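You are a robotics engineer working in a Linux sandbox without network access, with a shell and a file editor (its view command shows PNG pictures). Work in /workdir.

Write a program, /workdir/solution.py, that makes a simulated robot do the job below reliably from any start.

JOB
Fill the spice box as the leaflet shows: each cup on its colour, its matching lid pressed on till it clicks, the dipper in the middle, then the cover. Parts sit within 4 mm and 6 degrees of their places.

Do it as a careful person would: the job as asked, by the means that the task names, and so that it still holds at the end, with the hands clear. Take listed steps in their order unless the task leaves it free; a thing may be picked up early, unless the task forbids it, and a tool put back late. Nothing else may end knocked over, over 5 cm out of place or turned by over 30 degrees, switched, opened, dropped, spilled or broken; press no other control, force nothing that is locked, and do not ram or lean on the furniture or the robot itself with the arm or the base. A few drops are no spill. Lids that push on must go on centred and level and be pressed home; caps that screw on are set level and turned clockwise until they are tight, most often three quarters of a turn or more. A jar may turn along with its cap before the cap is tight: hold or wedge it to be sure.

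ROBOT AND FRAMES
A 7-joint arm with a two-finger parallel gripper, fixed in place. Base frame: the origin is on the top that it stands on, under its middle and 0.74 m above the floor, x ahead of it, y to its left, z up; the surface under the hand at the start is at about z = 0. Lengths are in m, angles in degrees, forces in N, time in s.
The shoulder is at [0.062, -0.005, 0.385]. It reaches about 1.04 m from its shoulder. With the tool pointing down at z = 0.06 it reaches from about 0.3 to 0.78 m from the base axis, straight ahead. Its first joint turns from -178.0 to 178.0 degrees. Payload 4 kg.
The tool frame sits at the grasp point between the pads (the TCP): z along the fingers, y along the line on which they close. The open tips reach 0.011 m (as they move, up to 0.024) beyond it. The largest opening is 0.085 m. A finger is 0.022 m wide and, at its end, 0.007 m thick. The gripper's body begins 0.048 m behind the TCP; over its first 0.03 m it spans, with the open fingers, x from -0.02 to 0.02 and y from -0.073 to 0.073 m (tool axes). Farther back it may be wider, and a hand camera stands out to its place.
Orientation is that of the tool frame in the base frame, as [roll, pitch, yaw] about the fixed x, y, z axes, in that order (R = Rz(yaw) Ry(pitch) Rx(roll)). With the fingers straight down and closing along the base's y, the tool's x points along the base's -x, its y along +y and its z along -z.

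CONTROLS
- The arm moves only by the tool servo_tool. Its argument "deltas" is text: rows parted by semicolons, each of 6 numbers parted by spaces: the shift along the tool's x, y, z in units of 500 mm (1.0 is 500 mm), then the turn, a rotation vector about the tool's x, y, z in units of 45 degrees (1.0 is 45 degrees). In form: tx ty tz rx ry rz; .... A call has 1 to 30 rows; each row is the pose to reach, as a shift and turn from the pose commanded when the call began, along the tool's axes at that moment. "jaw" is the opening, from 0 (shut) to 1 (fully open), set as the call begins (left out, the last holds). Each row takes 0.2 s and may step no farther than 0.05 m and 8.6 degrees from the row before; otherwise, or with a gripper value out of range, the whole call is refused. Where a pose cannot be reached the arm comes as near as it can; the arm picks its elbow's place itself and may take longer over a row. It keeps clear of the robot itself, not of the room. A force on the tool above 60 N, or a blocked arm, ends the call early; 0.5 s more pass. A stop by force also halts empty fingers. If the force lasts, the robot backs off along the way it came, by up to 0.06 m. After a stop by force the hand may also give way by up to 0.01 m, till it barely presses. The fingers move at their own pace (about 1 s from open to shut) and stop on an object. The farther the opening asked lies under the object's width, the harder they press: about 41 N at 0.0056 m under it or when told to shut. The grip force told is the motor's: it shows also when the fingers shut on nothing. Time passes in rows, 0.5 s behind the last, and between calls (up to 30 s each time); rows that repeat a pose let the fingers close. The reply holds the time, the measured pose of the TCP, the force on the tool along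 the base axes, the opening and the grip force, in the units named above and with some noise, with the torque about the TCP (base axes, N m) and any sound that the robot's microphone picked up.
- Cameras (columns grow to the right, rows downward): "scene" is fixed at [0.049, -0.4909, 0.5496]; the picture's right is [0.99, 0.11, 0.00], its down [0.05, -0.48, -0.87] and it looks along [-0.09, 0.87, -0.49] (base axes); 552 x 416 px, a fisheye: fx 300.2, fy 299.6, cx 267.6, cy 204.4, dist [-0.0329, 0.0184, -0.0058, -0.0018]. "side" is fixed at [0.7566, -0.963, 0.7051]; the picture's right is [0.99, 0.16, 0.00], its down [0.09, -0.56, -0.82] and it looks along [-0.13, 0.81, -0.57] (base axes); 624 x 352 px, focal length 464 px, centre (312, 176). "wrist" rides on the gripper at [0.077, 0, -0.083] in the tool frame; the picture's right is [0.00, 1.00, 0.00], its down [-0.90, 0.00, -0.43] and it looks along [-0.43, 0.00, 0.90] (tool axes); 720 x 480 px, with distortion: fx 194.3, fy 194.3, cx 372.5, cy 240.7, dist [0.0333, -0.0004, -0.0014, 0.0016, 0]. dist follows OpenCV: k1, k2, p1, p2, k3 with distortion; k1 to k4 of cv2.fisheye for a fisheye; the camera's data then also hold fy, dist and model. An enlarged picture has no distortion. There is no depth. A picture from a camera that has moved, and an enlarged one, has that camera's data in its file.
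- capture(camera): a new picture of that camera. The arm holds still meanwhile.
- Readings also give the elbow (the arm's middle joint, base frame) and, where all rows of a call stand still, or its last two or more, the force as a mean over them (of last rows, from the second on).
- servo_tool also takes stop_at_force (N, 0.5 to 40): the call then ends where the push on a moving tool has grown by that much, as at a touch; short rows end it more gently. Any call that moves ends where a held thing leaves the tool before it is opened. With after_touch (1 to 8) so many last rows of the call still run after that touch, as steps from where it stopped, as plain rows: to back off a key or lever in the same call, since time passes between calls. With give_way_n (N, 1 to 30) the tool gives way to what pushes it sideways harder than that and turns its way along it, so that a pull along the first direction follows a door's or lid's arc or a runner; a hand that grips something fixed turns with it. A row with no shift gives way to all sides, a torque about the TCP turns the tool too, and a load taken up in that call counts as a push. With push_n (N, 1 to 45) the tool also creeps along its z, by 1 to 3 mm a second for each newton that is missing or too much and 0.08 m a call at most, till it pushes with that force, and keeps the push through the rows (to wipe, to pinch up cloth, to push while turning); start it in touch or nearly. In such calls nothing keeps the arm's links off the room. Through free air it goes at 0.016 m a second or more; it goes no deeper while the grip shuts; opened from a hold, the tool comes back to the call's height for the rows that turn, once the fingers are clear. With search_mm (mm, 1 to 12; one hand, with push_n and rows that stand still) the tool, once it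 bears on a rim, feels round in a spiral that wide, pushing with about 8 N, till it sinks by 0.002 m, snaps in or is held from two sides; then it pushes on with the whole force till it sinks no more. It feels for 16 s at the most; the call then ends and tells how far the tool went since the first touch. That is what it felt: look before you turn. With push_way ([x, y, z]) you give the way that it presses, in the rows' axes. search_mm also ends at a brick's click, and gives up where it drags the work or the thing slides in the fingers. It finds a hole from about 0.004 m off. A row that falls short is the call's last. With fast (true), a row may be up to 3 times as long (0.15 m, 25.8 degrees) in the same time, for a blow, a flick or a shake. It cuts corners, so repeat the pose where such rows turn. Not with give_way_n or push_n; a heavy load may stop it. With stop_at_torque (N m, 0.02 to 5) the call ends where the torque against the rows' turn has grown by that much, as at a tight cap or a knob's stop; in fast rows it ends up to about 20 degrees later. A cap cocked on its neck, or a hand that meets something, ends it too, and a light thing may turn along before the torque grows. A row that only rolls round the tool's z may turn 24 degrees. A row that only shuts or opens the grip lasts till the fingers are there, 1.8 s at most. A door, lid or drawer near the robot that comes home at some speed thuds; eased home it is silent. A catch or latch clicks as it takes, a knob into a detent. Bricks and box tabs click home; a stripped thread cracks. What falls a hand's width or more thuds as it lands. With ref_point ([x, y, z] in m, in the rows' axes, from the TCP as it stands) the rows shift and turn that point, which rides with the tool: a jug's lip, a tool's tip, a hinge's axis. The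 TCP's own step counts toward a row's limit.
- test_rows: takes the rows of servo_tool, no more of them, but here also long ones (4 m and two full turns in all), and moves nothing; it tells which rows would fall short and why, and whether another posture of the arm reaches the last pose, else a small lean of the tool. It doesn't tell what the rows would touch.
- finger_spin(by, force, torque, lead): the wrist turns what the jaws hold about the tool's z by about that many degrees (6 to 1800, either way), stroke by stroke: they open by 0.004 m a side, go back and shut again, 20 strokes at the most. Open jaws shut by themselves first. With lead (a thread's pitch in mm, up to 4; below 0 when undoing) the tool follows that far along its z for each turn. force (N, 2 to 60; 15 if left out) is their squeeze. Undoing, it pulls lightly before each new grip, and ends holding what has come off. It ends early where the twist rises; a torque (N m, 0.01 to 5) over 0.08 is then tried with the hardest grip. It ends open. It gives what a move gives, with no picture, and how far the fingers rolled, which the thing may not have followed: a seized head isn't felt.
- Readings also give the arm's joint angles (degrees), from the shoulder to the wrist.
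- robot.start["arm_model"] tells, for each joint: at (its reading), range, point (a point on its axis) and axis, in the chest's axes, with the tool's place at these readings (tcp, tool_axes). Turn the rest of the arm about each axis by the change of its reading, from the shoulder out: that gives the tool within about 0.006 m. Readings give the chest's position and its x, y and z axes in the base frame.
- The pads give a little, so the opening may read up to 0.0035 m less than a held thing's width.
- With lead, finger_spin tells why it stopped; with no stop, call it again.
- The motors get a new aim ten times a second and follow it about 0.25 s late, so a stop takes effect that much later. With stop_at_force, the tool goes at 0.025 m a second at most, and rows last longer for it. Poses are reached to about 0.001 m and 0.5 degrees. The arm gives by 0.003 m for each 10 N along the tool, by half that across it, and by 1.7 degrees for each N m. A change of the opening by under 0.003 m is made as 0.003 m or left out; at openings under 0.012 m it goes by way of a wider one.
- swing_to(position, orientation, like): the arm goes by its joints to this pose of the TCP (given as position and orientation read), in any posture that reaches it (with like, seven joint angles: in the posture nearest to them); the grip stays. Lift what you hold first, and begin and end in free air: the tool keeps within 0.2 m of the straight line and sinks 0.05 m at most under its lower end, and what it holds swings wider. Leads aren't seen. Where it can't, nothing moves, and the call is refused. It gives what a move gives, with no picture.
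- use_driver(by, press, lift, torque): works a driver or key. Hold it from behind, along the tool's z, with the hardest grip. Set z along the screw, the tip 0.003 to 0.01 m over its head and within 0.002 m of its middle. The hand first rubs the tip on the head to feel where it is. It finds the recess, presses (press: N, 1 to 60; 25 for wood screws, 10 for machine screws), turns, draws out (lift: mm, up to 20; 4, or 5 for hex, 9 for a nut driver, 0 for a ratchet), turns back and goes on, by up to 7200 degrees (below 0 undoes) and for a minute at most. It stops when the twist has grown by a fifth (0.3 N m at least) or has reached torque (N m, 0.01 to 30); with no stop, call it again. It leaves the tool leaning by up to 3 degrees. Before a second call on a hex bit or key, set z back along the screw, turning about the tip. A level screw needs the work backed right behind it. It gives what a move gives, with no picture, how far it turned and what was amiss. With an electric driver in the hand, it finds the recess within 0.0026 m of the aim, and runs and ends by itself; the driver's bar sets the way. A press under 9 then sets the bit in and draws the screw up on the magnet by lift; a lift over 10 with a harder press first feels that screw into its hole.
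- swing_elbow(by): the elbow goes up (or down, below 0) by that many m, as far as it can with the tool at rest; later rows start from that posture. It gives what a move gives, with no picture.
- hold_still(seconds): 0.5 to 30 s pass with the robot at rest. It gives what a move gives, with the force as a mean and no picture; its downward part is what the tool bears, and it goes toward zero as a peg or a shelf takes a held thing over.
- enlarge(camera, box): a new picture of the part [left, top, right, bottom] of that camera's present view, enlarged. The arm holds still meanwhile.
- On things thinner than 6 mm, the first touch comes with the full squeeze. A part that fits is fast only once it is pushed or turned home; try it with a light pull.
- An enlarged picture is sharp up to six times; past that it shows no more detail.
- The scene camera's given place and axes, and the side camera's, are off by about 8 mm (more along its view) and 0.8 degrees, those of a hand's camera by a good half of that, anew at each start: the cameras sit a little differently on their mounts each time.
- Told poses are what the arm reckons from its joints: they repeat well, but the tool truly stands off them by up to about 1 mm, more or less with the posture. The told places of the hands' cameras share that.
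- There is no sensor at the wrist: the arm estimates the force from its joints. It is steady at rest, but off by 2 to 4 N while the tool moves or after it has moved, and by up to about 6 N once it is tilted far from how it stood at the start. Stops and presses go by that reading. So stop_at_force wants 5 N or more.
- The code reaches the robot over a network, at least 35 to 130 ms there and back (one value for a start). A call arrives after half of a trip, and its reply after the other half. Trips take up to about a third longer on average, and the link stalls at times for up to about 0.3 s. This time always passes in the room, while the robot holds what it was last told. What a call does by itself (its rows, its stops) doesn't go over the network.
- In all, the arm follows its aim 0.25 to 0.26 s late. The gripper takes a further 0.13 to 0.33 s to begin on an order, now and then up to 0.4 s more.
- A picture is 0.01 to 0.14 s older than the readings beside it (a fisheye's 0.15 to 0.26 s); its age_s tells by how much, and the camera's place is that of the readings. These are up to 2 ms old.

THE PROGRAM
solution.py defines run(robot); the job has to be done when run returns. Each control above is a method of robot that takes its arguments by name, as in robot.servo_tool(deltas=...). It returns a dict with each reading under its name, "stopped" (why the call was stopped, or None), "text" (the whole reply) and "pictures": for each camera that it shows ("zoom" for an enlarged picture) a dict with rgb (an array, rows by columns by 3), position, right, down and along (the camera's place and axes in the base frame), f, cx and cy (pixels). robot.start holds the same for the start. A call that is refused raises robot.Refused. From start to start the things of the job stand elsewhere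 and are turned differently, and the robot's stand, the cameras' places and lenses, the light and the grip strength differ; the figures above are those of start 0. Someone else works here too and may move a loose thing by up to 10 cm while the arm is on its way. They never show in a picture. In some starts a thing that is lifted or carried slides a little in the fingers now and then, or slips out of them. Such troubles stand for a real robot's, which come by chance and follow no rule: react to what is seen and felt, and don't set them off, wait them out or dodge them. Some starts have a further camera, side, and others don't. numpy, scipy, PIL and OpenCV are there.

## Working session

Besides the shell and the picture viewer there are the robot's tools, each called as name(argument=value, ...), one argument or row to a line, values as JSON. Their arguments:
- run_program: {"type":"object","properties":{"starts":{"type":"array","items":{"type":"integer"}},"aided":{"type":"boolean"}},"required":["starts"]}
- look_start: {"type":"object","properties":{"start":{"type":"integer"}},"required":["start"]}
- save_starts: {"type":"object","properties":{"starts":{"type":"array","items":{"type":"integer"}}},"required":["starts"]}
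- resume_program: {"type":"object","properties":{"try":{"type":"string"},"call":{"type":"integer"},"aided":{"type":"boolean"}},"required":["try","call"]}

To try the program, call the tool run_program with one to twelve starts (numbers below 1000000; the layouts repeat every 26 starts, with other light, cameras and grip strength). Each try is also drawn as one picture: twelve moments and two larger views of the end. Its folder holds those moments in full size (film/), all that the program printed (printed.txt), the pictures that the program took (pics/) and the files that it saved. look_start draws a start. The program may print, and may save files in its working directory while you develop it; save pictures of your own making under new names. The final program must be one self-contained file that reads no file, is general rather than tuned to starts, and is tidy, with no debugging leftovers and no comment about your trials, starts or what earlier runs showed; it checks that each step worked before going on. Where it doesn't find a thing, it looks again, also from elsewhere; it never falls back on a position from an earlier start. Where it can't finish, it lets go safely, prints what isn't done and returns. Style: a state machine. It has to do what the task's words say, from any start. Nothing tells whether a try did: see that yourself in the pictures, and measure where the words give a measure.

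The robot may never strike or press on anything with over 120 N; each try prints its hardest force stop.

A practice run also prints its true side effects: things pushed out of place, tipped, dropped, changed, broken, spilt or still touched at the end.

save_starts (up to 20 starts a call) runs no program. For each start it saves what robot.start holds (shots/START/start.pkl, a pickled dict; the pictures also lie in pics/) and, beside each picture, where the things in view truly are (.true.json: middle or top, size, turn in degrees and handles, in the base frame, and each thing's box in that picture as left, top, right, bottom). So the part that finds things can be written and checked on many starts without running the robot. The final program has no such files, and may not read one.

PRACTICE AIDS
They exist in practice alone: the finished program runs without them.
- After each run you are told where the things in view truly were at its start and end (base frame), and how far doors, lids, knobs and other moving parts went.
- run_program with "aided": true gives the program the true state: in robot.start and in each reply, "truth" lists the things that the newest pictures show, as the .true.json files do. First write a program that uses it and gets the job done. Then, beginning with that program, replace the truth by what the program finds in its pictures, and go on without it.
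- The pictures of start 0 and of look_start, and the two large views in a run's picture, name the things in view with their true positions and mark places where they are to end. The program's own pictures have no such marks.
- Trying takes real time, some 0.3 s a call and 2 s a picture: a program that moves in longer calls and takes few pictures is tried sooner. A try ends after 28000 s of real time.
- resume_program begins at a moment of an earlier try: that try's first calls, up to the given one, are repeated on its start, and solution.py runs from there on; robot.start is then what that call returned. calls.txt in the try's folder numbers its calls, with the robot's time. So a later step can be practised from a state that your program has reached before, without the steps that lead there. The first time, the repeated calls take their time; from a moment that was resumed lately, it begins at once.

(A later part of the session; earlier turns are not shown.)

```bash
cd /workdir && cat src/d_shape.py src/e_room.py
```

```text
# ---------------------------------------------------------------------------------------------
# The things' shapes, and fitting them to pictures
# ---------------------------------------------------------------------------------------------

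BOARD_TOP, BOARD_HALF = 0.012, np.array([0.43, 0.14])
LEAFLET_FACE, LEAFLET_HALF = shifted(turn([60.0, 0.0, 0.0]), [0.0, -0.019, 0.134]), np.array([0.21, 0.15])
BOX_FLOOR, SEAT_CIRCLE = 0.012, 0.062
SEAT_BEARINGS = np.array([18.0, 90.0, 162.0, 234.0, 306.0])
LID_ON_CUP = 0.035                # the height of a clicked lid's foot above the cup's
HANDLE_OFFSET = 0.013             # the dipper's handle stands this far along its x
COLOUR_NAMES = ('yellow', 'red', 'white', 'green', 'black')     # in the order of the seats
CREASE, PAINT, OUTLINE, INSIDE = range(4)


def circle(radius, height, rule, count, faces=1.0, at=(0.0, 0.0)):
    """Edge points as rows: place, direction, the normals of the two faces that meet there, rule.

    The rule tells when the edge shows: a crease when either face does, paint when the wall does,
    an outline when only one face does, and an edge inside a cup when one can look in.
    """
    out = heading(np.arange(count) * 360.0 / count)
    return np.column_stack([radius * out + [*at, height], np.cross(UP, out), out,
                            np.tile(faces * UP, (count, 1)), np.full(count, rule)])


def line(start, end, first, second, rule, count):
    places = np.linspace(start, end, count)
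    rest = [*unit(np.subtract(end, start)), *first, *second, rule]
    return np.column_stack([places, np.tile(rest, (count, 1))])


def panel(pose, half_x, half_y):
    """The four edges of a rectangle round the origin of the pose."""
    corners = carry(pose, np.array([(1, 1, 0), (-1, 1, 0), (-1, -1, 0), (1, -1, 0)]) * [half_x, half_y, 0.0])
    return np.vstack([line(a, b, axis(pose), UP, PAINT, 45) for a, b in zip(corners, np.roll(corners, 1, 0))])


def ramp(value):
    return np.clip(value / 0.1, 0.0, 1.0)


@dataclass(eq=False)
class Shape:
    edges: np.ndarray
    walls: np.ndarray             # (radius, height) of points on the outline of its round walls
    solids: list                  # cylinders that fill it: (radius, foot, top, shift along x)
    hub: float                    # the height of its plainest circle
    radius: float                 # of a ball round the hub that holds it
    round: bool = True            # whether a turn about its axis leaves it the same
    paint: np.ndarray = None      # points that bear its colour, with their normals

    @cached_property
    def bodies(self):
        """For each of its solids, points on the rims."""
        return [np.array([r * heading(a) + [x, 0.0, z] for z in (foot, top)
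                          for a in np.arange(0, 360, 10 if r > 0.05 else 20)]) for r, foot, top, x in self.solids]

    @cached_property
    def skin(self):
        return np.vstack(self.bodies)

    def middle(self, pose):
        return origin(pose) + self.hub * axis(pose)

    def outline(self, poses, eye, thin=1):
        """The edge points, their directions and how well they show from the eye, in own frames."""
        eye = np.einsum('nji,nj->ni', poses[:, :3, :3], eye - origin(poses)).astype(np.float32)
        edges, walls = self.edges[::thin].astype(np.float32), self.walls[::thin].astype(np.float32)
        places, first, second, rule = edges[:, :3], edges[:, 6:9], edges[:, 9:12], edges[:, 12]
        away = norm(eye, keepdims=True)
        a = (eye @ first.T - np.sum(places * first, 1)) / away
        b = (eye @ second.T - np.sum(places * second, 1)) / away
        shows = np.select([rule == CREASE, rule == PAINT, rule == OUTLINE],
                          [ramp(np.maximum(a, b)), ramp(a - 0.05), ramp(0.12 - a * np.sign(b))],
                          ramp(0.05 - a) * ramp(b - 0.45))
        aside = norm(eye[:, :2], keepdims=True)
        grazing = np.arccos(np.minimum(walls[:, 0] / np.maximum(aside, 1e-6), 1.0))
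        angle = np.arctan2(eye[:, 1:2], eye[:, :1]) + grazing * walls[:, 2]
        sides = np.stack([walls[:, 0] * np.cos(angle), walls[:, 0] * np.sin(angle), walls[:, 1] + 0 * angle], -1)
        return (np.concatenate([np.broadcast_to(places, (len(eye),) + places.shape), sides], 1),
                np.vstack([edges[:, 3:6], np.tile(UP.astype(np.float32), (len(walls), 1))]),
                np.hstack([shows, ramp((aside - walls[:, 0]) / away - 0.25)]))

    def project(self, poses, shot, thin=1):
        """Its edge points in the picture: pixels, unit normals and weights."""
        camera = shot.pose
        places, directions, shows = self.outline(poses, origin(camera), thin)
        into = (inverse(camera) @ poses).astype(np.float32)
        seen, along = carry(into, places), directions @ np.swapaxes(into[:, :3, :3], 1, 2)
        flat = seen[..., :2] / np.maximum(seen[..., 2:], 1e-3)
        along = along[..., :2] - flat * along[..., 2:]
        pixels = flat * shot.f + shot.centre.astype(np.float32)
        length = norm(along)
        normals = along[..., ::-1] * np.float32([1, -1]) / np.maximum(length, 1e-6)[..., None]
        return pixels, normals, shows * np.minimum(length, 1.0)


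def wall(foot, top, count):
    """A round wall between two (radius, height)."""
    return np.array([(*place, side) for side in (-1, 1) for place in np.linspace(foot, top, count)])


def handle_edges():
    edges = []
    for x in (-1, 1):
        depth = HANDLE_OFFSET + 0.0009 * x
        edges.append(line((depth, -0.003, 0.0597), (depth, 0.003, 0.0597), (x, 0, 0), UP, OUTLINE, 5))
        edges += [line((depth, 0.0038 * y, 0.022), (depth, 0.0038 * y, 0.057), (x, 0, 0), (0, y, 0), OUTLINE, 13)
                  for y in (-1, 1)]
    return edges


def disc(radius, height):
    """Points on a painted top, with their normals."""
    return np.array([[*(part * radius * heading(a) + height * UP), *UP] for part in (0.5, 1.0)
                     for a in range(0, 360, 30)])


CUP = Shape(np.vstack([circle(0.0246, 0.0417, CREASE, 72), circle(0.0243, 0.0317, INSIDE, 30),
                       circle(0.0252, 0.0277, PAINT, 48), circle(0.0252, 0.0148, PAINT, 48),
                       circle(0.025, 0.0008, CREASE, 30, -1)]),
            wall((0.025, 0.005), (0.025, 0.038), 9), [(0.025, 0.0, 0.042, 0.0)], hub=0.04, radius=0.045,
            paint=np.vstack([disc(0.013, 0.0317), circle(0.025, 0.021, PAINT, 24)[:, [0, 1, 2, 6, 7, 8]]]))
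LID = Shape(np.vstack([circle(0.0264, 0.0084, CREASE, 90), circle(0.0277, 0.0, CREASE, 30, -1),
                       circle(0.0078, 0.0236, OUTLINE, 36), circle(0.008, 0.0163, OUTLINE, 24, -1)]),
            wall((0.008, 0.018), (0.008, 0.022), 3), [(0.028, 0.0, 0.0095, 0.0), (0.008, 0.0095, 0.026, 0.0)],
            hub=0.009, radius=0.034, paint=disc(0.004, 0.026))
DIPPER = Shape(np.vstack([circle(0.014, 0.018, CREASE, 42), circle(0.0128, 0.018, CREASE, 21),
                          circle(0.0115, 0.002, INSIDE, 12), circle(0.0125, 0.0003, CREASE, 30, -1), *handle_edges()]),
               wall((0.0127, 0.002), (0.0138, 0.016), 6),
               [(0.014, 0.0, 0.018, 0.0), (0.004, 0.018, 0.06, HANDLE_OFFSET)], hub=0.009, radius=0.054, round=False)
COVER = Shape(np.vstack([circle(0.1069, 0.0688, OUTLINE, 120), circle(0.107, 0.0, PAINT, 60),
                         circle(0.0125, 0.0985, CREASE, 36), circle(0.013, 0.085, PAINT, 18)]),
              wall((0.107, 0.01), (0.107, 0.06), 6), [(0.108, 0.0, 0.072, 0.0), (0.013, 0.072, 0.099, 0.0)],
              hub=0.07, radius=0.125)
BOX = Shape(np.vstack([circle(radius, 0.024, CREASE, 33, at=SEAT_CIRCLE * heading(b)[:2])
                       for b in SEAT_BEARINGS for radius in (0.0272, 0.0288)]
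                      + [circle(0.0259, 0.0124, INSIDE, 24, at=SEAT_CIRCLE * heading(b)[:2]) for b in SEAT_BEARINGS]
                      + [circle(radius, 0.0208, CREASE, 21) for radius in (0.0162, 0.0181)]
                      + [circle(radius, 0.0223, CREASE, 39) for radius in (0.0978, 0.1002)]
                      + [circle(0.107, 0.0, PAINT, 60), circle(0.1068, 0.0115, OUTLINE, 90)]),
            np.zeros((0, 3)), [(0.107, 0.0, 0.024, 0.0)], hub=0.024, radius=0.11, round=False)
BOARD = Shape(panel(frame([0.0, 0.0, BOARD_TOP]), *BOARD_HALF), np.zeros((0, 3)), [], hub=BOARD_TOP, radius=0.45,
              round=False)
LEAFLET = Shape(panel(LEAFLET_FACE, *LEAFLET_HALF), np.zeros((0, 3)), [], hub=0.13, radius=0.26, round=False)


def match(shape, poses, shots, blur):
    """For each pose, how well the shape's edges lie on those of the pictures, give or take blur."""
    total, weight = np.zeros(len(poses)), np.zeros(len(poses))
    for shot in shots:
        edge_field = shot.edge_field(blur * shot.scale(shape.middle(poses).mean(0)))
        for part in np.array_split(np.arange(len(poses)), len(poses) // 1500 + 1):
            pixels, normals, shows = shape.project(poses[part], shot, thin=3 if blur > 0.001 else 2)
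            found, (x, y) = sample(edge_field, pixels), np.moveaxis(normals, -1, 0)
            total[part] += np.sum(shows * (found[..., 0] * (x * x - y * y) + found[..., 1] * 2 * x * y), 1)
            weight[part] += np.sum(shows * (0.3 + 0.7 * sample(shot.clear, pixels)), 1)
    return total / (weight + 5.0)


def nudged(shape, pose, steps):
    """The pose(s) shifted and turned about the shape's hub, by steps of six numbers in base axes."""
    axes = (turn(steps[..., 3:]) @ pose)[..., :3, :3]
    return frame(shape.middle(pose) + steps[..., :3] - shape.hub * axes[..., 2], axes)


def search(shape, seeds, shots, freedom, blur, keep=12):
    """Breed the best of the seeds toward a better match. Each row of freedom is one way to vary."""
    chance, poses = np.random.default_rng(0), seeds
    for fine in (1.0, 1.0, 0.7, 0.5, 0.35):
        best = poses[np.argsort(-match(shape, poses, shots, blur * fine))[:keep]]
        steps = chance.normal(size=(len(best), 25, len(freedom))) @ freedom * 0.7 * fine
        poses = np.concatenate([best, nudged(shape, best[:, None], steps).reshape(-1, 4, 4)])
    return poses[np.argmax(match(shape, poses, shots, blur * 0.3))]


def find_edges(shape, pose, shot, reach):
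    """Seek the picture's edge across each of the shape's, within reach: offsets, and their weights."""
    pixels, normals, shows = (part[0] for part in shape.project(pose[None], shot))
    reach = max(reach * shot.scale(shape.middle(pose)), 1.5)
    across = np.linspace(-reach, reach, 21)
    probes = pixels[:, None] + across[:, None] * normals[:, None]
    aside = normals[:, None, ::-1] * [1, -1]
    slope, wrong = (norm(sample(shot.smooth, probes + way) - sample(shot.smooth, probes - way)) / 2
                    for way in (normals[:, None], aside))
    peak = (slope[:, 1:-1] >= slope[:, :-2]) & (slope[:, 1:-1] > slope[:, 2:])
    merit = peak * (np.sqrt(slope) * np.exp(-(across / reach) ** 2))[:, 1:-1]
    rows, best = np.arange(len(pixels)), merit.argmax(1) + 1
    before, here, after = (slope[rows, best + step] for step in (-1, 0, 1))
    offset = across[best] + (across[1] - across[0]) * np.clip(
        (after - before) / np.maximum(4 * here - 2 * before - 2 * after, 1e-6), -0.5, 0.5)
    sure = peak.any(1) * here ** 2 / (here ** 2 + 6 * wrong[rows, best] ** 2 + (0.6 * shot.faint) ** 2)
    return pixels + offset[:, None] * normals, normals, shows * (sample(shot.clear, pixels) > 0.99), sure


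def refine(shape, pose, shots, freedom, reaches=(0.002, 0.0012, 0.0008, 0.0008)):
    """Draw the pose onto the pictures' edges. Gives the pose and the share of its edges borne out."""
    for reach in reaches:
        trials = nudged(shape, pose, np.vstack([np.zeros(6), 0.1 * freedom]))
        misses, slopes, weights, borne, shown = [], [], [], 0.0, 0.0
        for shot in shots:
            found, normals, shows, sure = find_edges(shape, pose, shot, reach)
            scale = shot.scale(shape.middle(pose))
            miss = np.sum((shape.project(trials, shot)[0] - found) * normals, -1) / (0.4 + 0.0002 * scale)
            misses, slopes = misses + [miss[0]], slopes + [(miss[1:] - miss[0]).T / 0.1]
            weights.append(shows * sure)
            borne, shown = borne + np.sum(shows * sure * np.exp(-(miss[0] / 2.5) ** 2)), shown + shows.sum()
        miss, slope, weight = np.hstack(misses), np.vstack(slopes), np.hstack(weights)
        step = np.zeros(len(freedom))
        for _ in range(6):
            trust = slope.T * weight / (1 + (miss + slope @ step) ** 2)
            step = -np.linalg.solve(trust @ slope + np.eye(len(step)), trust @ miss)
        pose = nudged(shape, pose, step @ freedom)
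    return pose, borne / (shown + 15.0)


def freedoms(shift=(1, 1, 1), turns=(1, 1, 1)):
    """Ways for a pose to vary, along and about the base axes, in steps of 2 mm and 5 degrees."""
    ways = np.diag([*np.multiply(shift, 0.002), *np.multiply(turns, 5.0)])
    return ways[ways.any(1)]


# ---------------------------------------------------------------------------------------------
# The room, and moving in it
# ---------------------------------------------------------------------------------------------

ROBOT_PLATE = (np.array([0.018, 0.04, 0.0]), np.array([0.11, 0.18, 0.1]))   # its middle and half sizes
WALL_BEHIND_BOARD = 0.35          # from the board's middle line
FAR = 0.05                        # gaps are not measured beyond this


@dataclass(eq=False)
class Thing:
    name: str
    shape: Shape
    colour: int = None
    pose: np.ndarray = None       # None while it isn't known where it is
    placed: bool = False
    tries: int = 0

    @property
    def middle(self):
        return self.shape.middle(self.pose)

    @property
    def top(self):
        return carry(self.pose, self.shape.skin)[:, 2].max()


def beyond(*gaps):
    """The signed distance from a body, given the signed distances from its sides."""
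    gaps = np.stack(gaps, axis=-1)
    return norm(np.maximum(gaps, 0.0)) + np.minimum(gaps.max(-1), 0.0)


def block_gap(points, middle, half):
    return beyond(*np.moveaxis(np.abs(points - middle) - half, -1, 0))


def cylinder_gap(points, radius, foot, top, shift):
    return beyond(np.hypot(points[..., 0] - shift, points[..., 1]) - radius,
                  np.abs(points[..., 2] - (foot + top) / 2) - (top - foot) / 2)


class Room:
    """What is known to stand where. The board's and the leaflet's y point away from the robot."""

    def __init__(self):
        self.board, self.leaflet = Thing('board', BOARD), Thing('leaflet', LEAFLET)
        self.box, self.cover = Thing('box', BOX), Thing('cover', COVER)
        self.cups = [Thing(f'{name} cup', CUP, colour) for colour, name in enumerate(COLOUR_NAMES)]
        self.lids = [Thing(f'{name} lid', LID, colour) for colour, name in enumerate(COLOUR_NAMES)]
        self.dipper = Thing('dipper', DIPPER)
        self.parts = self.cups + self.lids + [self.dipper, self.cover]

    def known(self, but=None):
        return [thing for thing in [self.box] + self.parts if thing.pose is not None and thing is not but]

    def level_at(self, point):
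        """The height of what a thing at this point stands on."""
        inside = np.all(np.abs(carry(inverse(self.board.pose), point[None])[0, :2]) < BOARD_HALF + 0.006)
        return BOARD_TOP if inside else 0.0

    def carrying_height(self, thing):
        """How high the thing's foot has to be to pass over the parts."""
        tops = [other.top for other in self.known(but=thing) if other is not self.cover]
        return max(tops) + (0.04 if thing is self.cover else 0.018)

    def fixed_gap(self, points):
        """How far points are from the robot's own base, the leaflet and the wall."""
        gaps = [block_gap(points, *ROBOT_PLATE), cylinder_gap(points, 0.06, 0.0, 0.46, SHOULDER[0])]
        if self.board.pose is not None:
            gaps.append(WALL_BEHIND_BOARD - carry(inverse(self.board.pose), points)[:, 1])
        if self.leaflet.pose is not None:
            x, y, z = carry(inverse(self.leaflet.pose @ LEAFLET_FACE), points).T
            top = (LEAFLET_FACE @ [0.0, LEAFLET_HALF[1], 0.0, 1.0])[2]
            gaps.append(beyond(np.abs(x) - LEAFLET_HALF[0], z, points[:, 2] - top) - 0.006)
        return np.minimum.reduce(gaps)

    def gap(self, points, but=None):
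        """How far points are from everything known, up to FAR."""
        flat = points.reshape(-1, 3)
        gap = np.minimum(np.minimum(self.fixed_gap(flat), flat[:, 2]), FAR)
        low = np.flatnonzero(flat[:, 2] < 0.12 + FAR)
        if self.board.pose is not None:
            local = carry(inverse(self.board.pose), flat[low])
            gap[low] = np.minimum(gap[low], block_gap(local, 0.0, [*BOARD_HALF, BOARD_TOP]))
        for thing in self.known(but):
            near = low[norm(flat[low] - thing.middle) < thing.shape.radius + FAR]
            local = carry(inverse(thing.pose), flat[near])
            for solid in thing.shape.solids:
                gap[near] = np.minimum(gap[near], cylinder_gap(local, *solid))
        return gap.reshape(points.shape[:-1])

    def clearance(self, tools, points, but=None):
        """For each pose of the tool, the least gap of these points that ride with it."""
        return self.gap(carry(tools, points), but).min(-1)


def strain(tools):
    """A cost for poses that the arm holds with little to spare; endless where it can't."""
    slack, twist = arm_slack(tools), np.abs(twist_of(tools))
    cost = (twist / 110.0) ** 2 + (angle_between(axis(tools), -UP) / 22.0) ** 2 + 2 * np.exp(-slack / 0.012)
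    return np.where((slack < 0) | (twist > MAX_TWIST), np.inf, cost)


def crowding(gap, least):
    """A cost for coming this close to something; endless under the least gap."""
    return np.where(gap < least, np.inf, 3 * np.exp(-np.maximum(gap - least, 0.0) / 0.007))


def travel(start, tools):
    """A cost for the way from one pose to others."""
    return norm(origin(tools) - origin(start)) + np.abs(twist_of(tools) - twist_of(start)) / 250.0


def sweep(start, twist, goal, lift):
    """Poses that lead round the robot's base from start to goal, higher by lift on the way."""
    def coordinates(tool, twist):
        out = origin(tool) - SHOULDER
        twist += wrap(bearing(wrist_of(tool)) - bearing(out))
        return np.array([bearing(out), norm(out[:2]), tool[2, 3], twist, *yaw_and_lean(tool)[1]])

    a, b = coordinates(start, twist), coordinates(goal, twist_of(goal))
    change = b - a
    count = int(max((norm(origin(goal) - origin(start)) + 2 * lift) / 0.025, abs(change[0] + change[3]) / 7.0,
                    norm(change[4:]) / 7.0)) + 1
    part = np.arange(1, count + 1) / count
    way = a + np.outer(part, change)
    way[:, 2] += lift * np.minimum(1.0, 4 * np.minimum(part, 1 - part))
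    places = heading(way[:, 0]) * way[:, 1:2] + np.outer(way[:, 2], UP) + SHOULDER * [1, 1, 0]
    path = shifted(spin(way[:, 0] + way[:, 3]) @ turn(way[:, 4:]) @ FINGERS_DOWN, places)
    wrist = wrist_of(path)
    span = np.clip(norm(wrist), *WRIST_SPAN)
    reach = np.sqrt(np.maximum(span ** 2 - wrist[:, 2] ** 2, 0.2 ** 2)) - norm(wrist[:, :2])
    return shifted(path, heading(bearing(wrist)) * reach[:, None])


def route(room, start, twist, goal, points, but=None):
    """The lowest sweep that keeps these points clear, and else the clearest."""
    enough = min(0.02, *room.clearance(np.array([start, goal]), points, but)) - 0.002
    paths = []
    for lift in (0.0, 0.03, 0.06, 0.1, 0.15):
        path = sweep(start, twist, goal, lift)
        paths.append((room.clearance(path, points, but).min(), lift, path))
        if paths[-1][0] >= enough:
            return path
    gap, _, path = max(paths)
    if gap < min(enough, 0.004):
        raise Trouble('there is no clear way')
    return path


def viewpoint(room, eye, start, point, distance, seen_from=()):
    """A pose from which the camera looks down on the point, unlike the poses it was seen from."""
    twist, lean = grid(around(150, 15), np.arange(-20, 56, 12)).T
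    tools = hand_pose(np.zeros(3), bearing(point - SHOULDER) + twist, lean)
    sight = tools[:, :3, :3] @ unit(axis(eye.mount) + UP)
    tools = shifted(tools, point - distance * sight - tools[:, :3, :3] @ origin(eye.mount))
    cost = strain(tools) + travel(start, tools) + (angle_between(sight, -UP) / 25.0) ** 2
    for other in seen_from:
        cost += 4 * np.exp(-(angle_between(sight, point - origin(other @ eye.mount)) / 15.0) ** 2)
        cost += 3 * np.exp(-(norm(turn_of(inverse(other) @ tools)) / 60.0) ** 2)
    cost += crowding(room.clearance(tools, hand_points(FULL_OPENING)), 0.025)
    line_of_sight = point - sight[:, None] * np.linspace(0.08, distance, 8)[:, None]
    cost += crowding(room.gap(line_of_sight).min(-1), -0.02)
    if np.isinf(cost.min()):
        raise Trouble('there is no place to look from')
    return tools[np.argmin(cost)]
```

```bash
cd /workdir && cat src/f_find.py src/g_plan.py src/z_collect.py dev.py
```

```text
# ---------------------------------------------------------------------------------------------
# Finding things
# ---------------------------------------------------------------------------------------------

SURE = 0.42                       # the share of its edges from which on a thing counts as seen
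UPRIGHT = 8.0                     # a thing that seems to lean less stands flat
TINTS = np.array([(0.28, -0.9, 0.1), (0.8, -0.3, -0.1), (0.03, -0.1, 0.15), (-0.3, -0.75, -0.3), (0.1, -0.15, -0.7)])
TINT_RANGE = ([-0.4, -0.9, -0.7], [0.8, 0.0, 0.15])
SLIDES, SLIDES_AND_SPINS = freedoms((1, 1, 0), (0, 0, 0)), freedoms((1, 1, 0), (0, 0, 1))
RIM = Shape(np.vstack([circle(0.107, 0.0, PAINT, 48), circle(0.107, 0.0115, OUTLINE, 72)]), np.zeros((0, 3)), [],
            hub=0.01, radius=0.11)
KNOB = Shape(LID.edges[LID.edges[:, 2] > 0.02], LID.walls, [], hub=0.024, radius=0.012)


def patch(middle, reach, step, height):
    """Points of a level square grid."""
    return grid(middle[0] + around(reach, step), middle[1] + around(reach, step), [height])


def peaks(places, scores, apart, count):
    """The best places, no two of them nearer than apart."""
    found = []
    while len(found) < count and scores.max(initial=0.0) > 0:
        found.append(places[scores.argmax()])
        scores = np.where(norm(places - found[-1]) < apart, 0.0, scores)
    return found


def likely_places(shape, places, shots, blur, count):
    """Where the upright shape looks most like what one of the pictures shows."""
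    scores = np.zeros(len(places))
    for shot in shots:
        inside = np.flatnonzero(shot.frames(places + shape.hub * UP))
        if len(inside):
            scores[inside] = np.maximum(scores[inside], match(shape, frame(places[inside]), [shot], blur))
    return peaks(places, scores, 0.6 * shape.radius, count)


def fit(shape, seeds, shots, freedom, blur):
    """The shape's best pose near the seeds, and the share of its edges that the pictures bear out."""
    shots = [shot for shot in shots if shot.frames(carry(seeds[0], shape.edges[:, :3])).mean() > 0.4]
    if not shots:
        return seeds[0], 0.0
    spread = np.where(np.abs(freedom[:, :3]).any(1, keepdims=True), blur / 0.002, min(1.0, 0.1 / shape.radius))
    return refine(shape, search(shape, seeds, shots, freedom * spread, blur), shots, freedom)


def seeds_round(shape, pose, reach, step, yaws=(0.0,)):
    """The pose, shifted about on the level and spun by each of the yaws."""
    return nudged(shape, pose, grid(around(reach, step), around(reach, step), [0], [0], [0], yaws))


def best_of(fits):
    return max(fits, key=lambda found: found[1], default=(None, 0.0))


def find_box(places, shots):
    """The box, up to a fifth of a turn, from the one picture that shows it best."""
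    return best_of(fit(BOX, seeds_round(BOX, frame(place), 0.008, 0.004, np.arange(0, 72, 6)), [shot],
                       SLIDES_AND_SPINS, 0.003)
                   for shot in shots for place in likely_places(RIM, places, [shot], 0.005, 6))


def find_cover(places, shots):
    return best_of(fit(COVER, seeds_round(COVER, frame(place), 0.012, 0.004), shots, SLIDES, 0.003)
                   for place in likely_places(COVER, places, shots, 0.005, 6))


def find_board(box, cover, shots):
    """The board that the box and the cover stand on, with its y away from the robot."""
    along = origin(cover) - origin(box)
    yaw = bearing(along * np.sign(np.cross(along, origin(box))[2]))
    seeds = shifted(spin(yaw + around(40, 2))[:, None], origin(box) * [1, 1, 0])
    seeds = (seeds @ frame(grid(around(0.2, 0.016), around(0.136, 0.008), [0]))).reshape(-1, 4, 4)
    on_it = np.abs(carry(inverse(seeds), origin(cover)[None])[:, 0, :2]) < BOARD_HALF
    return fit(BOARD, seeds[on_it.all(1)], shots, SLIDES_AND_SPINS, 0.005)


def find_leaflet(board, shots):
    seeds = board @ nudged(LEAFLET, frame(), grid(around(0.2, 0.01), 0.3 + around(0.07, 0.007), [0], [0], [0],
                                                  around(14, 2)))
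    return fit(LEAFLET, seeds[np.argsort(norm(origin(seeds) - origin(seeds).mean(0)))], shots, SLIDES_AND_SPINS, 0.005)


def calibrate(eye, box, shots):
    """Set the eye's error so that all pictures put the box in the same place, and give that place."""
    marks = np.array([SEAT_CIRCLE * heading(b) + BOX.hub * UP for b in SEAT_BEARINGS])
    for reach in (0.021, 0.003):
        seeds = seeds_round(BOX, box, reach, 0.003, around(3, 3))
        fits = [(shot, *best_of(fit(BOX, raised(seeds, height), [shot], freedoms(turns=(0.3, 0.3, 1)), 0.0015)
                                for height in around(0.014, 0.007))) for shot in shots]
        sightings = [(shot, shot.pixels(carry(pose, marks))) for shot, pose, share in fits if share > SURE]

        def unpack(guess):
            error = shifted(turn(guess[3:6] * 0.5), guess[:3] * 0.005)
            return error, nudged(BOX, box, 10 * guess[6:] @ SLIDES_AND_SPINS)

        def misses(guess):
            error, pose = unpack(guess)
            return np.hstack([(shot.pixels(carry(pose, marks), shot.told @ error) - seen).ravel()
                              / (0.0005 * shot.scale(origin(box))) for shot, seen in sightings] + [guess])

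        solved = least_squares(misses, np.zeros(9), loss='soft_l1')
        if len(sightings) < 3 or np.median(np.abs(solved.fun)) > 3.0:
            raise Trouble('the pictures of the box do not agree')
        eye.error, box = unpack(solved.x)
    eye.calibrated = True
    return box


def colour_misfits(paint, pose, shots):
    """How unlike each of the five colours these painted points look; None if they don't show."""
    points, normals = carry(pose, paint[:, :3]), paint[:, 3:] @ pose[:3, :3].T
    tints = np.vstack([shot.tints(points[shot.shows(points) & (angle_between(normals, origin(shot.pose) - points) < 45)])
                       for shot in shots])
    return norm(np.clip(np.median(tints, 0), *TINT_RANGE) - TINTS) if len(tints) >= 3 else None


def settled(room, shape, pose, shot):
    """The pose moved along the line of sight till the thing rests on the board or the table."""
    sight, skin = unit(shape.middle(pose) - origin(shot.pose)), carry(pose, shape.skin)
    level = 0.0 if UPRIGHT < tilt(pose) < 45 else room.level_at(shape.middle(pose))
    return shifted(pose, sight * (level - skin[:, 2].min()) / sight[2])


def brass(points, shot):
    """From 0 to 1, how deep a yellow the picture shows at these points."""
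    red, blue, _ = np.moveaxis(shot.tints(points), -1, 0)
    return np.clip((-0.45 - blue) / 0.4, 0.0, 1.0) * (np.abs(red - 0.27) < 0.25) * shot.shows(points)


def examine(room, shape, hub, shots, level=None, reach=0.009):
    """The shape with its hub about there: standing on the level if it fits so, else leaning or lying.

    Gives its pose and the share of its edges that the pictures bear out.
    """
    places = patch(hub, reach, 0.003, hub[2])

    def attempt(yaws, lean, rolls, places, freedom):
        ways = grid(yaws, [lean], rolls)
        attitudes = spin(ways[:, 0]) @ pitch(ways[:, 1]) @ spin(ways[:, 2]) @ frame(-shape.hub * UP)
        pose, share = fit(shape, shifted(attitudes[:, None], places).reshape(-1, 4, 4), shots, freedom, 0.0015)
        if shape is DIPPER:
            handle = carry(pose, grid([HANDLE_OFFSET], [-0.001, 0.001], np.linspace(0.025, 0.058, 12)))
            share *= 0.7 + 0.3 * np.mean([brass(handle, shot) for shot in shots])
        return pose, share

    rolls = np.zeros(1) if shape.round else np.arange(0, 360, 10)
    sight = hub - origin(shots[-1].pose)
    level = room.level_at(hub) if level is None else level
    on_level = places + sight * (level + shape.hub - hub[2]) / sight[2]
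    standing = best_of(attempt([0], 0, some, on_level, SLIDES_AND_SPINS)
                       for some in np.array_split(rolls, min(len(rolls), 9)))
    ways = [([0], 0)] + [([yaw], 18) for yaw in range(0, 360, 60)]
    ways += [(yaw + around(15, 15), lean) for yaw in range(0, 360, 45) for lean in (88, 110) if shape is DIPPER]
    pose, share = best_of(attempt(*way, rolls[::2], places[::1 if shape.round else 2], freedoms()) for way in ways)
    if standing[1] > share - (0.05 if tilt(pose) > UPRIGHT else 0.15):
        return standing
    return (pose if len(shots) > 1 else settled(room, shape, pose, shots[0])), share


def is_lid(pose, shots):
    return refine(KNOB, pose, shots, SLIDES * 0.1, reaches=(0.001,))[1] > 0.3


def plainest_view(point, shots):
    """The picture that shows all round the point, and is the nearest to looking from a little aside."""
    return min(shots, key=lambda shot: abs(angle_between(origin(shot.pose) - point, UP) - 20)
               + 200 * np.mean(~shot.shows(point + disc(0.045, 0.0)[:, :3])))


def spot(room, shape, places, shots):
    """All that looks like this shape round the places on the table: a list of (pose, share, shot)."""
    places = places + BOARD_TOP / 2 * UP
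    if shape is DIPPER:
        spots = places[:, None] + disc(0.009, shape.hub)[:, :3]
        scores = np.max([brass(spots, shot.without(room.known())).mean(1) for shot in shots], axis=0)
        hubs = peaks(places + shape.hub * UP, scores - 0.3, 0.025, 4)
    else:
        hubs = [place + shape.hub * UP for place in likely_places(shape, places, shots, 0.003, 12)]
    found = []
    for hub in hubs:
        shot = plainest_view(hub, shots)
        pose, share = examine(room, shape, hub, [shot])
        if share > SURE - 0.05 and (shape is not LID or is_lid(pose, [shot])):
            found.append((pose, share, shot))
    return sorted(found, key=lambda one: -one[1])


def take_stock(room, things, places, shots):
    """Seek these cups, lids and the dipper round the places, and note where they are, or that they aren't."""
    for thing in things:
        thing.pose = None
    for shape in (LID, CUP, DIPPER):
        wanted, seen = [thing for thing in things if thing.shape is shape], []
        free = places[room.gap(places + 0.03 * UP) > 0.006]
        for pose, share, shot in spot(room, shape, free, shots) if wanted else []:
            misfits = np.zeros(5) if shape is DIPPER else colour_misfits(shape.paint, pose, [shot])
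            others = [other.middle for other in room.known()] + [shape.middle(other) for other, _ in seen]
            if misfits is not None and all(norm((shape.middle(pose) - other)[:2]) > 0.033 for other in others):
                seen.append((pose, [misfits[thing.colour or 0] - share for thing in wanted]))
        costs = np.minimum(np.reshape([cost for _, cost in seen], (len(seen), len(wanted))), 0.0)
        for row, column in zip(*linear_sum_assignment(costs)):
            if costs[row, column] < 0:
                wanted[column].pose = seen[row][0]


# ---------------------------------------------------------------------------------------------
# Grasps
# ---------------------------------------------------------------------------------------------

STAND_OFF = 0.07                  # the hand comes to a thing, and leaves it, along this much of its z
WIDE, LOOSE = 0.018, 0.011        # the jaws open by this much more than a thing's width to take it, to leave it


@dataclass(eq=False)
class Grasp:
    tool: np.ndarray              # the tool's pose in the thing's frame
    width: float
    cost: float


def grasps(spot, width, yaws, leans, lowest=None, cost=0.0):
    """Grasps that have this spot between the pads, and no corner of a finger under the lowest height."""
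    found = []
    for yaw, lean in grid(yaws, leans):
        sine, cosine = np.sin(np.radians(abs(lean))), np.cos(np.radians(lean))
        depth = 0.005 if lowest is None else (spot[2] - lowest - 0.011 * sine) / cosine
        found.append(Grasp(hand_pose(spot, yaw, lean) @ frame((depth - fingertip(width)) * UP), width, cost))
    return found


ALL_ROUND = np.arange(0, 360, 15)
GRASPS = {
    CUP: grasps([0.0, 0.0, 0.03], 0.05, ALL_ROUND, around(36, 6), lowest=0.017),
    LID: grasps([0.0, 0.0, 0.021], 0.016, ALL_ROUND, around(36, 6), lowest=0.0122),
    COVER: grasps([0.0, 0.0, 0.092], 0.026, ALL_ROUND, around(36, 6), lowest=0.078),
    DIPPER: grasps([HANDLE_OFFSET, 0.0, 0.053], 0.002, (90, 270), around(36, 6), lowest=0.042)
    + grasps([HANDLE_OFFSET, 0.0, 0.053], 0.008, (0, 180), around(36, 6), lowest=0.042, cost=3.0)
    + grasps([0.0, 0.0, 0.0135], 0.028, np.arange(0, 360, 10), around(132, 12), cost=1.0),
}


def backed(tools, by=STAND_OFF):
    return tools @ frame(-by * UP)


def handling_cost(room, thing, tools, opening, lifted):
    """What it costs to have the hand at these poses, to come and go along its z, and to lift from there."""
    cost = np.maximum.reduce([strain(tools), strain(backed(tools)), strain(raised(tools, lifted))])
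    within = np.flatnonzero(np.isfinite(cost))
    near, points = tools[within], hand_points(opening)
    tight = np.minimum(*(room.clearance(near, some, thing) for some in (points, hand_points(opening - LOOSE))))
    above = np.minimum(*(room.clearance(poses, points, thing) for poses in (raised(near, 0.008), backed(near, 0.04))))
    cost[within] += crowding(above, 0.003) + crowding(5 * tight, 0.006)
    return cost


def landing(room, thing, grasp, goals, start):
    """The easiest of the goals for the thing in this grasp, and its cost."""
    tools = goals @ grasp.tool
    lifted = max(room.carrying_height(thing) - goals[0, 2, 3], 0.02)
    cost = handling_cost(room, thing, tools, grasp.width + LOOSE, lifted) + travel(start, tools)
    return goals[np.argmin(cost)], cost.min()


def choose_grasp(room, thing, goals, start, shunned):
    """The best grasp that takes the thing from where it is to one of the goals; None if there is none."""
    options = GRASPS[thing.shape]
    picks = thing.pose @ np.array([grasp.tool for grasp in options])
    widths, costs = np.array([(grasp.width, grasp.cost) for grasp in options]).T
    for width in np.unique(widths):
        lifted = room.carrying_height(thing) - thing.pose[2, 3]
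        costs[widths == width] += handling_cost(room, thing, picks[widths == width], width + WIDE, lifted)
    costs += travel(start, picks)
    for tool in shunned:
        costs += 4 * np.exp(-(norm(turn_of(inverse(tool) @ picks)) / 25.0) ** 2)
    best, least = None, np.inf
    for index in np.argsort(costs):
        if costs[index] >= least:
            break
        total = costs[index] + landing(room, thing, options[index], goals, picks[index])[1]
        if total < least:
            best, least = options[index], total
    return best


def free_spot(room, thing):
    """A place on the board, well within reach, with room all round."""
    half = BOARD_HALF - max(thing.shape.solids[0][0] + 0.01, 0.06)
    places = carry(room.board.pose, grid(around(half[0], 0.02), around(half[1], 0.01), [BOARD_TOP]))
    gap = np.min([norm((places - origin(other.pose))[:, :2]) - other.shape.solids[0][0]
                  for other in room.known(but=thing)], axis=0)
    gap = np.minimum(gap, room.fixed_gap(places + 0.1 * UP)) - thing.shape.solids[0][0]
    cost = np.abs(norm((places - SHOULDER)[:, :2]) - 0.5) / 0.1 + 6 * np.exp(-gap / 0.05)
    return places[np.argmin(cost)]


def stopovers(room, thing):
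    """Where to set the thing down for a new grasp: upright, or else as it lies but with its foot outward."""
    place = free_spot(room, thing)
    yield shifted(spin(ALL_ROUND), place)
    if tilt(thing.pose) > 45:
        yaws = bearing(place - SHOULDER) - bearing(-axis(thing.pose)) + around(30, 15)
        lying = spin(yaws) @ shifted(thing.pose, -thing.middle)
        yield shifted(lying, place - carry(lying[0], thing.shape.skin)[:, 2].min() * UP)


import pickle,time
def tpose(t):
    return shifted(spin(t['yaw']),[*t['centre'][:2],t['foot_top_z'][0]])
def run(robot):
    T={}; log=[]; t0=time.time(); enl=robot.enlarge
    class R:
        def __getattr__(s,k): return getattr(robot,k)
        def enlarge(s,**k):
            z=enl(**k); log.append(dict(pic=z['pictures']['zoom'],opening=arm.opening,what=what))
            for t in z.get('truth') or []: T[t['name']]=t
            return z
    arm=Arm(R()); eye=Eye(arm); room=Room(); low=[1,0]
    def move(goal):
        arm.go(*route(room,arm.aim,arm.twist,goal,hand_points(arm.opening))); low[0]=min(low[0],arm.reply['elbow'][2])
    for t in robot.start['truth']: T[t['name']]=t
    try:
        side=1 if arm.pose[1,3]>0 else -1; what='over'
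        for a in (80,27,-27,-80):
            move(hand_pose(heading(a*side)*0.36+[0.06,0,0.35],a*side,15)); eye.enlarge([0,0,720,480])
        room.box.pose=tpose(T['spice box']); room.cover.pose=tpose(T['spice box cover'])
        room.board.pose=tpose(T['pale work board']); room.leaflet.pose=tpose(T['spice box leaflet'])
        seen=[]; what='cal'
        for i in range(5):
            move(viewpoint(room,eye,arm.aim,room.box.middle,0.27,seen)); seen.append(arm.aim); eye.look(room.box.middle,0.125)
        print([ (round(float(twist_of(s))),round(float(yaw_and_lean(s)[1][1]))) for s in seen])
        what='tile'
        for x,y in((-0.14,-0.12),(-0.14,0.1),(-0.4,0.1),(-0.4,-0.12)):
            p=carry(room.board.pose,np.array([[x,y,0.02]]))[0]
            move(viewpoint(room,eye,arm.aim,p,0.38)); eye.look(p,0.19)
    finally:
        print('elbow',low[0],round(time.time()-t0))
        start={k:v for k,v in robot.start.items()}; start['pictures']={'wrist':start['pictures']['wrist']}
        pickle.dump(dict(start=start,log=log,truth=T),open('survey.pkl','wb'))
import numpy as np,cv2,pickle,glob,types,time,sys
def load(parts='abcdefgh'):
    src=''.join(open(f).read() for f in sorted(glob.glob('/workdir/src/*.py')) if f.split('/')[-1][0] in parts)
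    open('/workdir/core.py','w').write(src)
    import importlib; sys.path.insert(0,'/workdir'); import core; return importlib.reload(core)
def draw(C,shot,items,crop=None,size=None):
    im=shot.rgb[...,::-1].copy(); k=1
    if crop is not None:
        c=shot.pixels(crop[0]); h=crop[1]*shot.scale(crop[0]); k=size/(2*h)
        M=np.array([[k,0,size/2-k*c[0]],[0,k,size/2-k*c[1]]]); im=cv2.warpAffine(im,M,(size,size),flags=cv2.INTER_CUBIC)
    else: M=np.array([[1,0,0],[0,1,0.]])
    for shape,pose,col in items:
        px,n,w=(a[0] for a in shape.project(pose[None],shot)); cl=C.sample(shot.clear,px)
        for p,ww,c in zip(px@M[:,:2].T+M[:,2],w,cl):
            if ww>0.3 and np.abs(p).max()<3000: cv2.circle(im,(int(p[0]*16),int(p[1]*16)),16,col if c>0.99 else (128,128,128),-1,cv2.LINE_AA,4)
    return im
def sheet(ims,cols,out):
    h=max(i.shape[0] for i in ims); w=max(i.shape[1] for i in ims); rows=(len(ims)+cols-1)//cols
    S=np.zeros((rows*h,cols*w,3),np.uint8)
    for k,i in enumerate(ims): S[k//cols*h:k//cols*h+i.shape[0],k%cols*w:k%cols*w+i.shape[1]]=i
    cv2.imwrite(out,S)
def label(im,t): cv2.putText(im,t,(3,14),0,0.45,(0,0,0),3); cv2.putText(im,t,(3,14),0,0.45,(0,255,255),1); return im
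def fake_eye(C,start):
    robot=types.SimpleNamespace(start=start); arm=C.Arm(robot); return C.Eye(arm)
def survey(C,path):
    D=pickle.load(open(path,'rb')); eye=fake_eye(C,D['start'])
    S={}
    for r in D['log']: S.setdefault(r['what'],[]).append(C.Shot(eye,r['pic'],r['opening']))
    T={k:C.shifted(C.spin(float(t['yaw'])),[*t['centre'][:2],t['foot_top_z'][0]]) for k,t in D['truth'].items() if 'foot_top_z' in t}
    return eye,S,T,D['truth']
def err(C,p,t,per=360):
    if p is None: return 'None'
    return '%s %.1f'%(((p-t)[:3,3]*1000).round(1),(C.bearing(p[:3,0])-C.bearing(t[:3,0])+per/2)%per-per/2)
NAMES={'yellow cup':'turmeric cup','red cup':'chilli cup','white cup':'salt cup','green cup':'cardamom cup','black cup':'pepper cup','dipper':'brass dipper','cover':'spice box cover','box':'spice box',**{f'{c} lid':f'{c} knobbed lid' for c in('yellow','red','white','green','black')}}
def centre(C,t): return C.origin(t.pose)+C.axis(t.pose)*max(s[2] for s in t.shape.solids)/2
```

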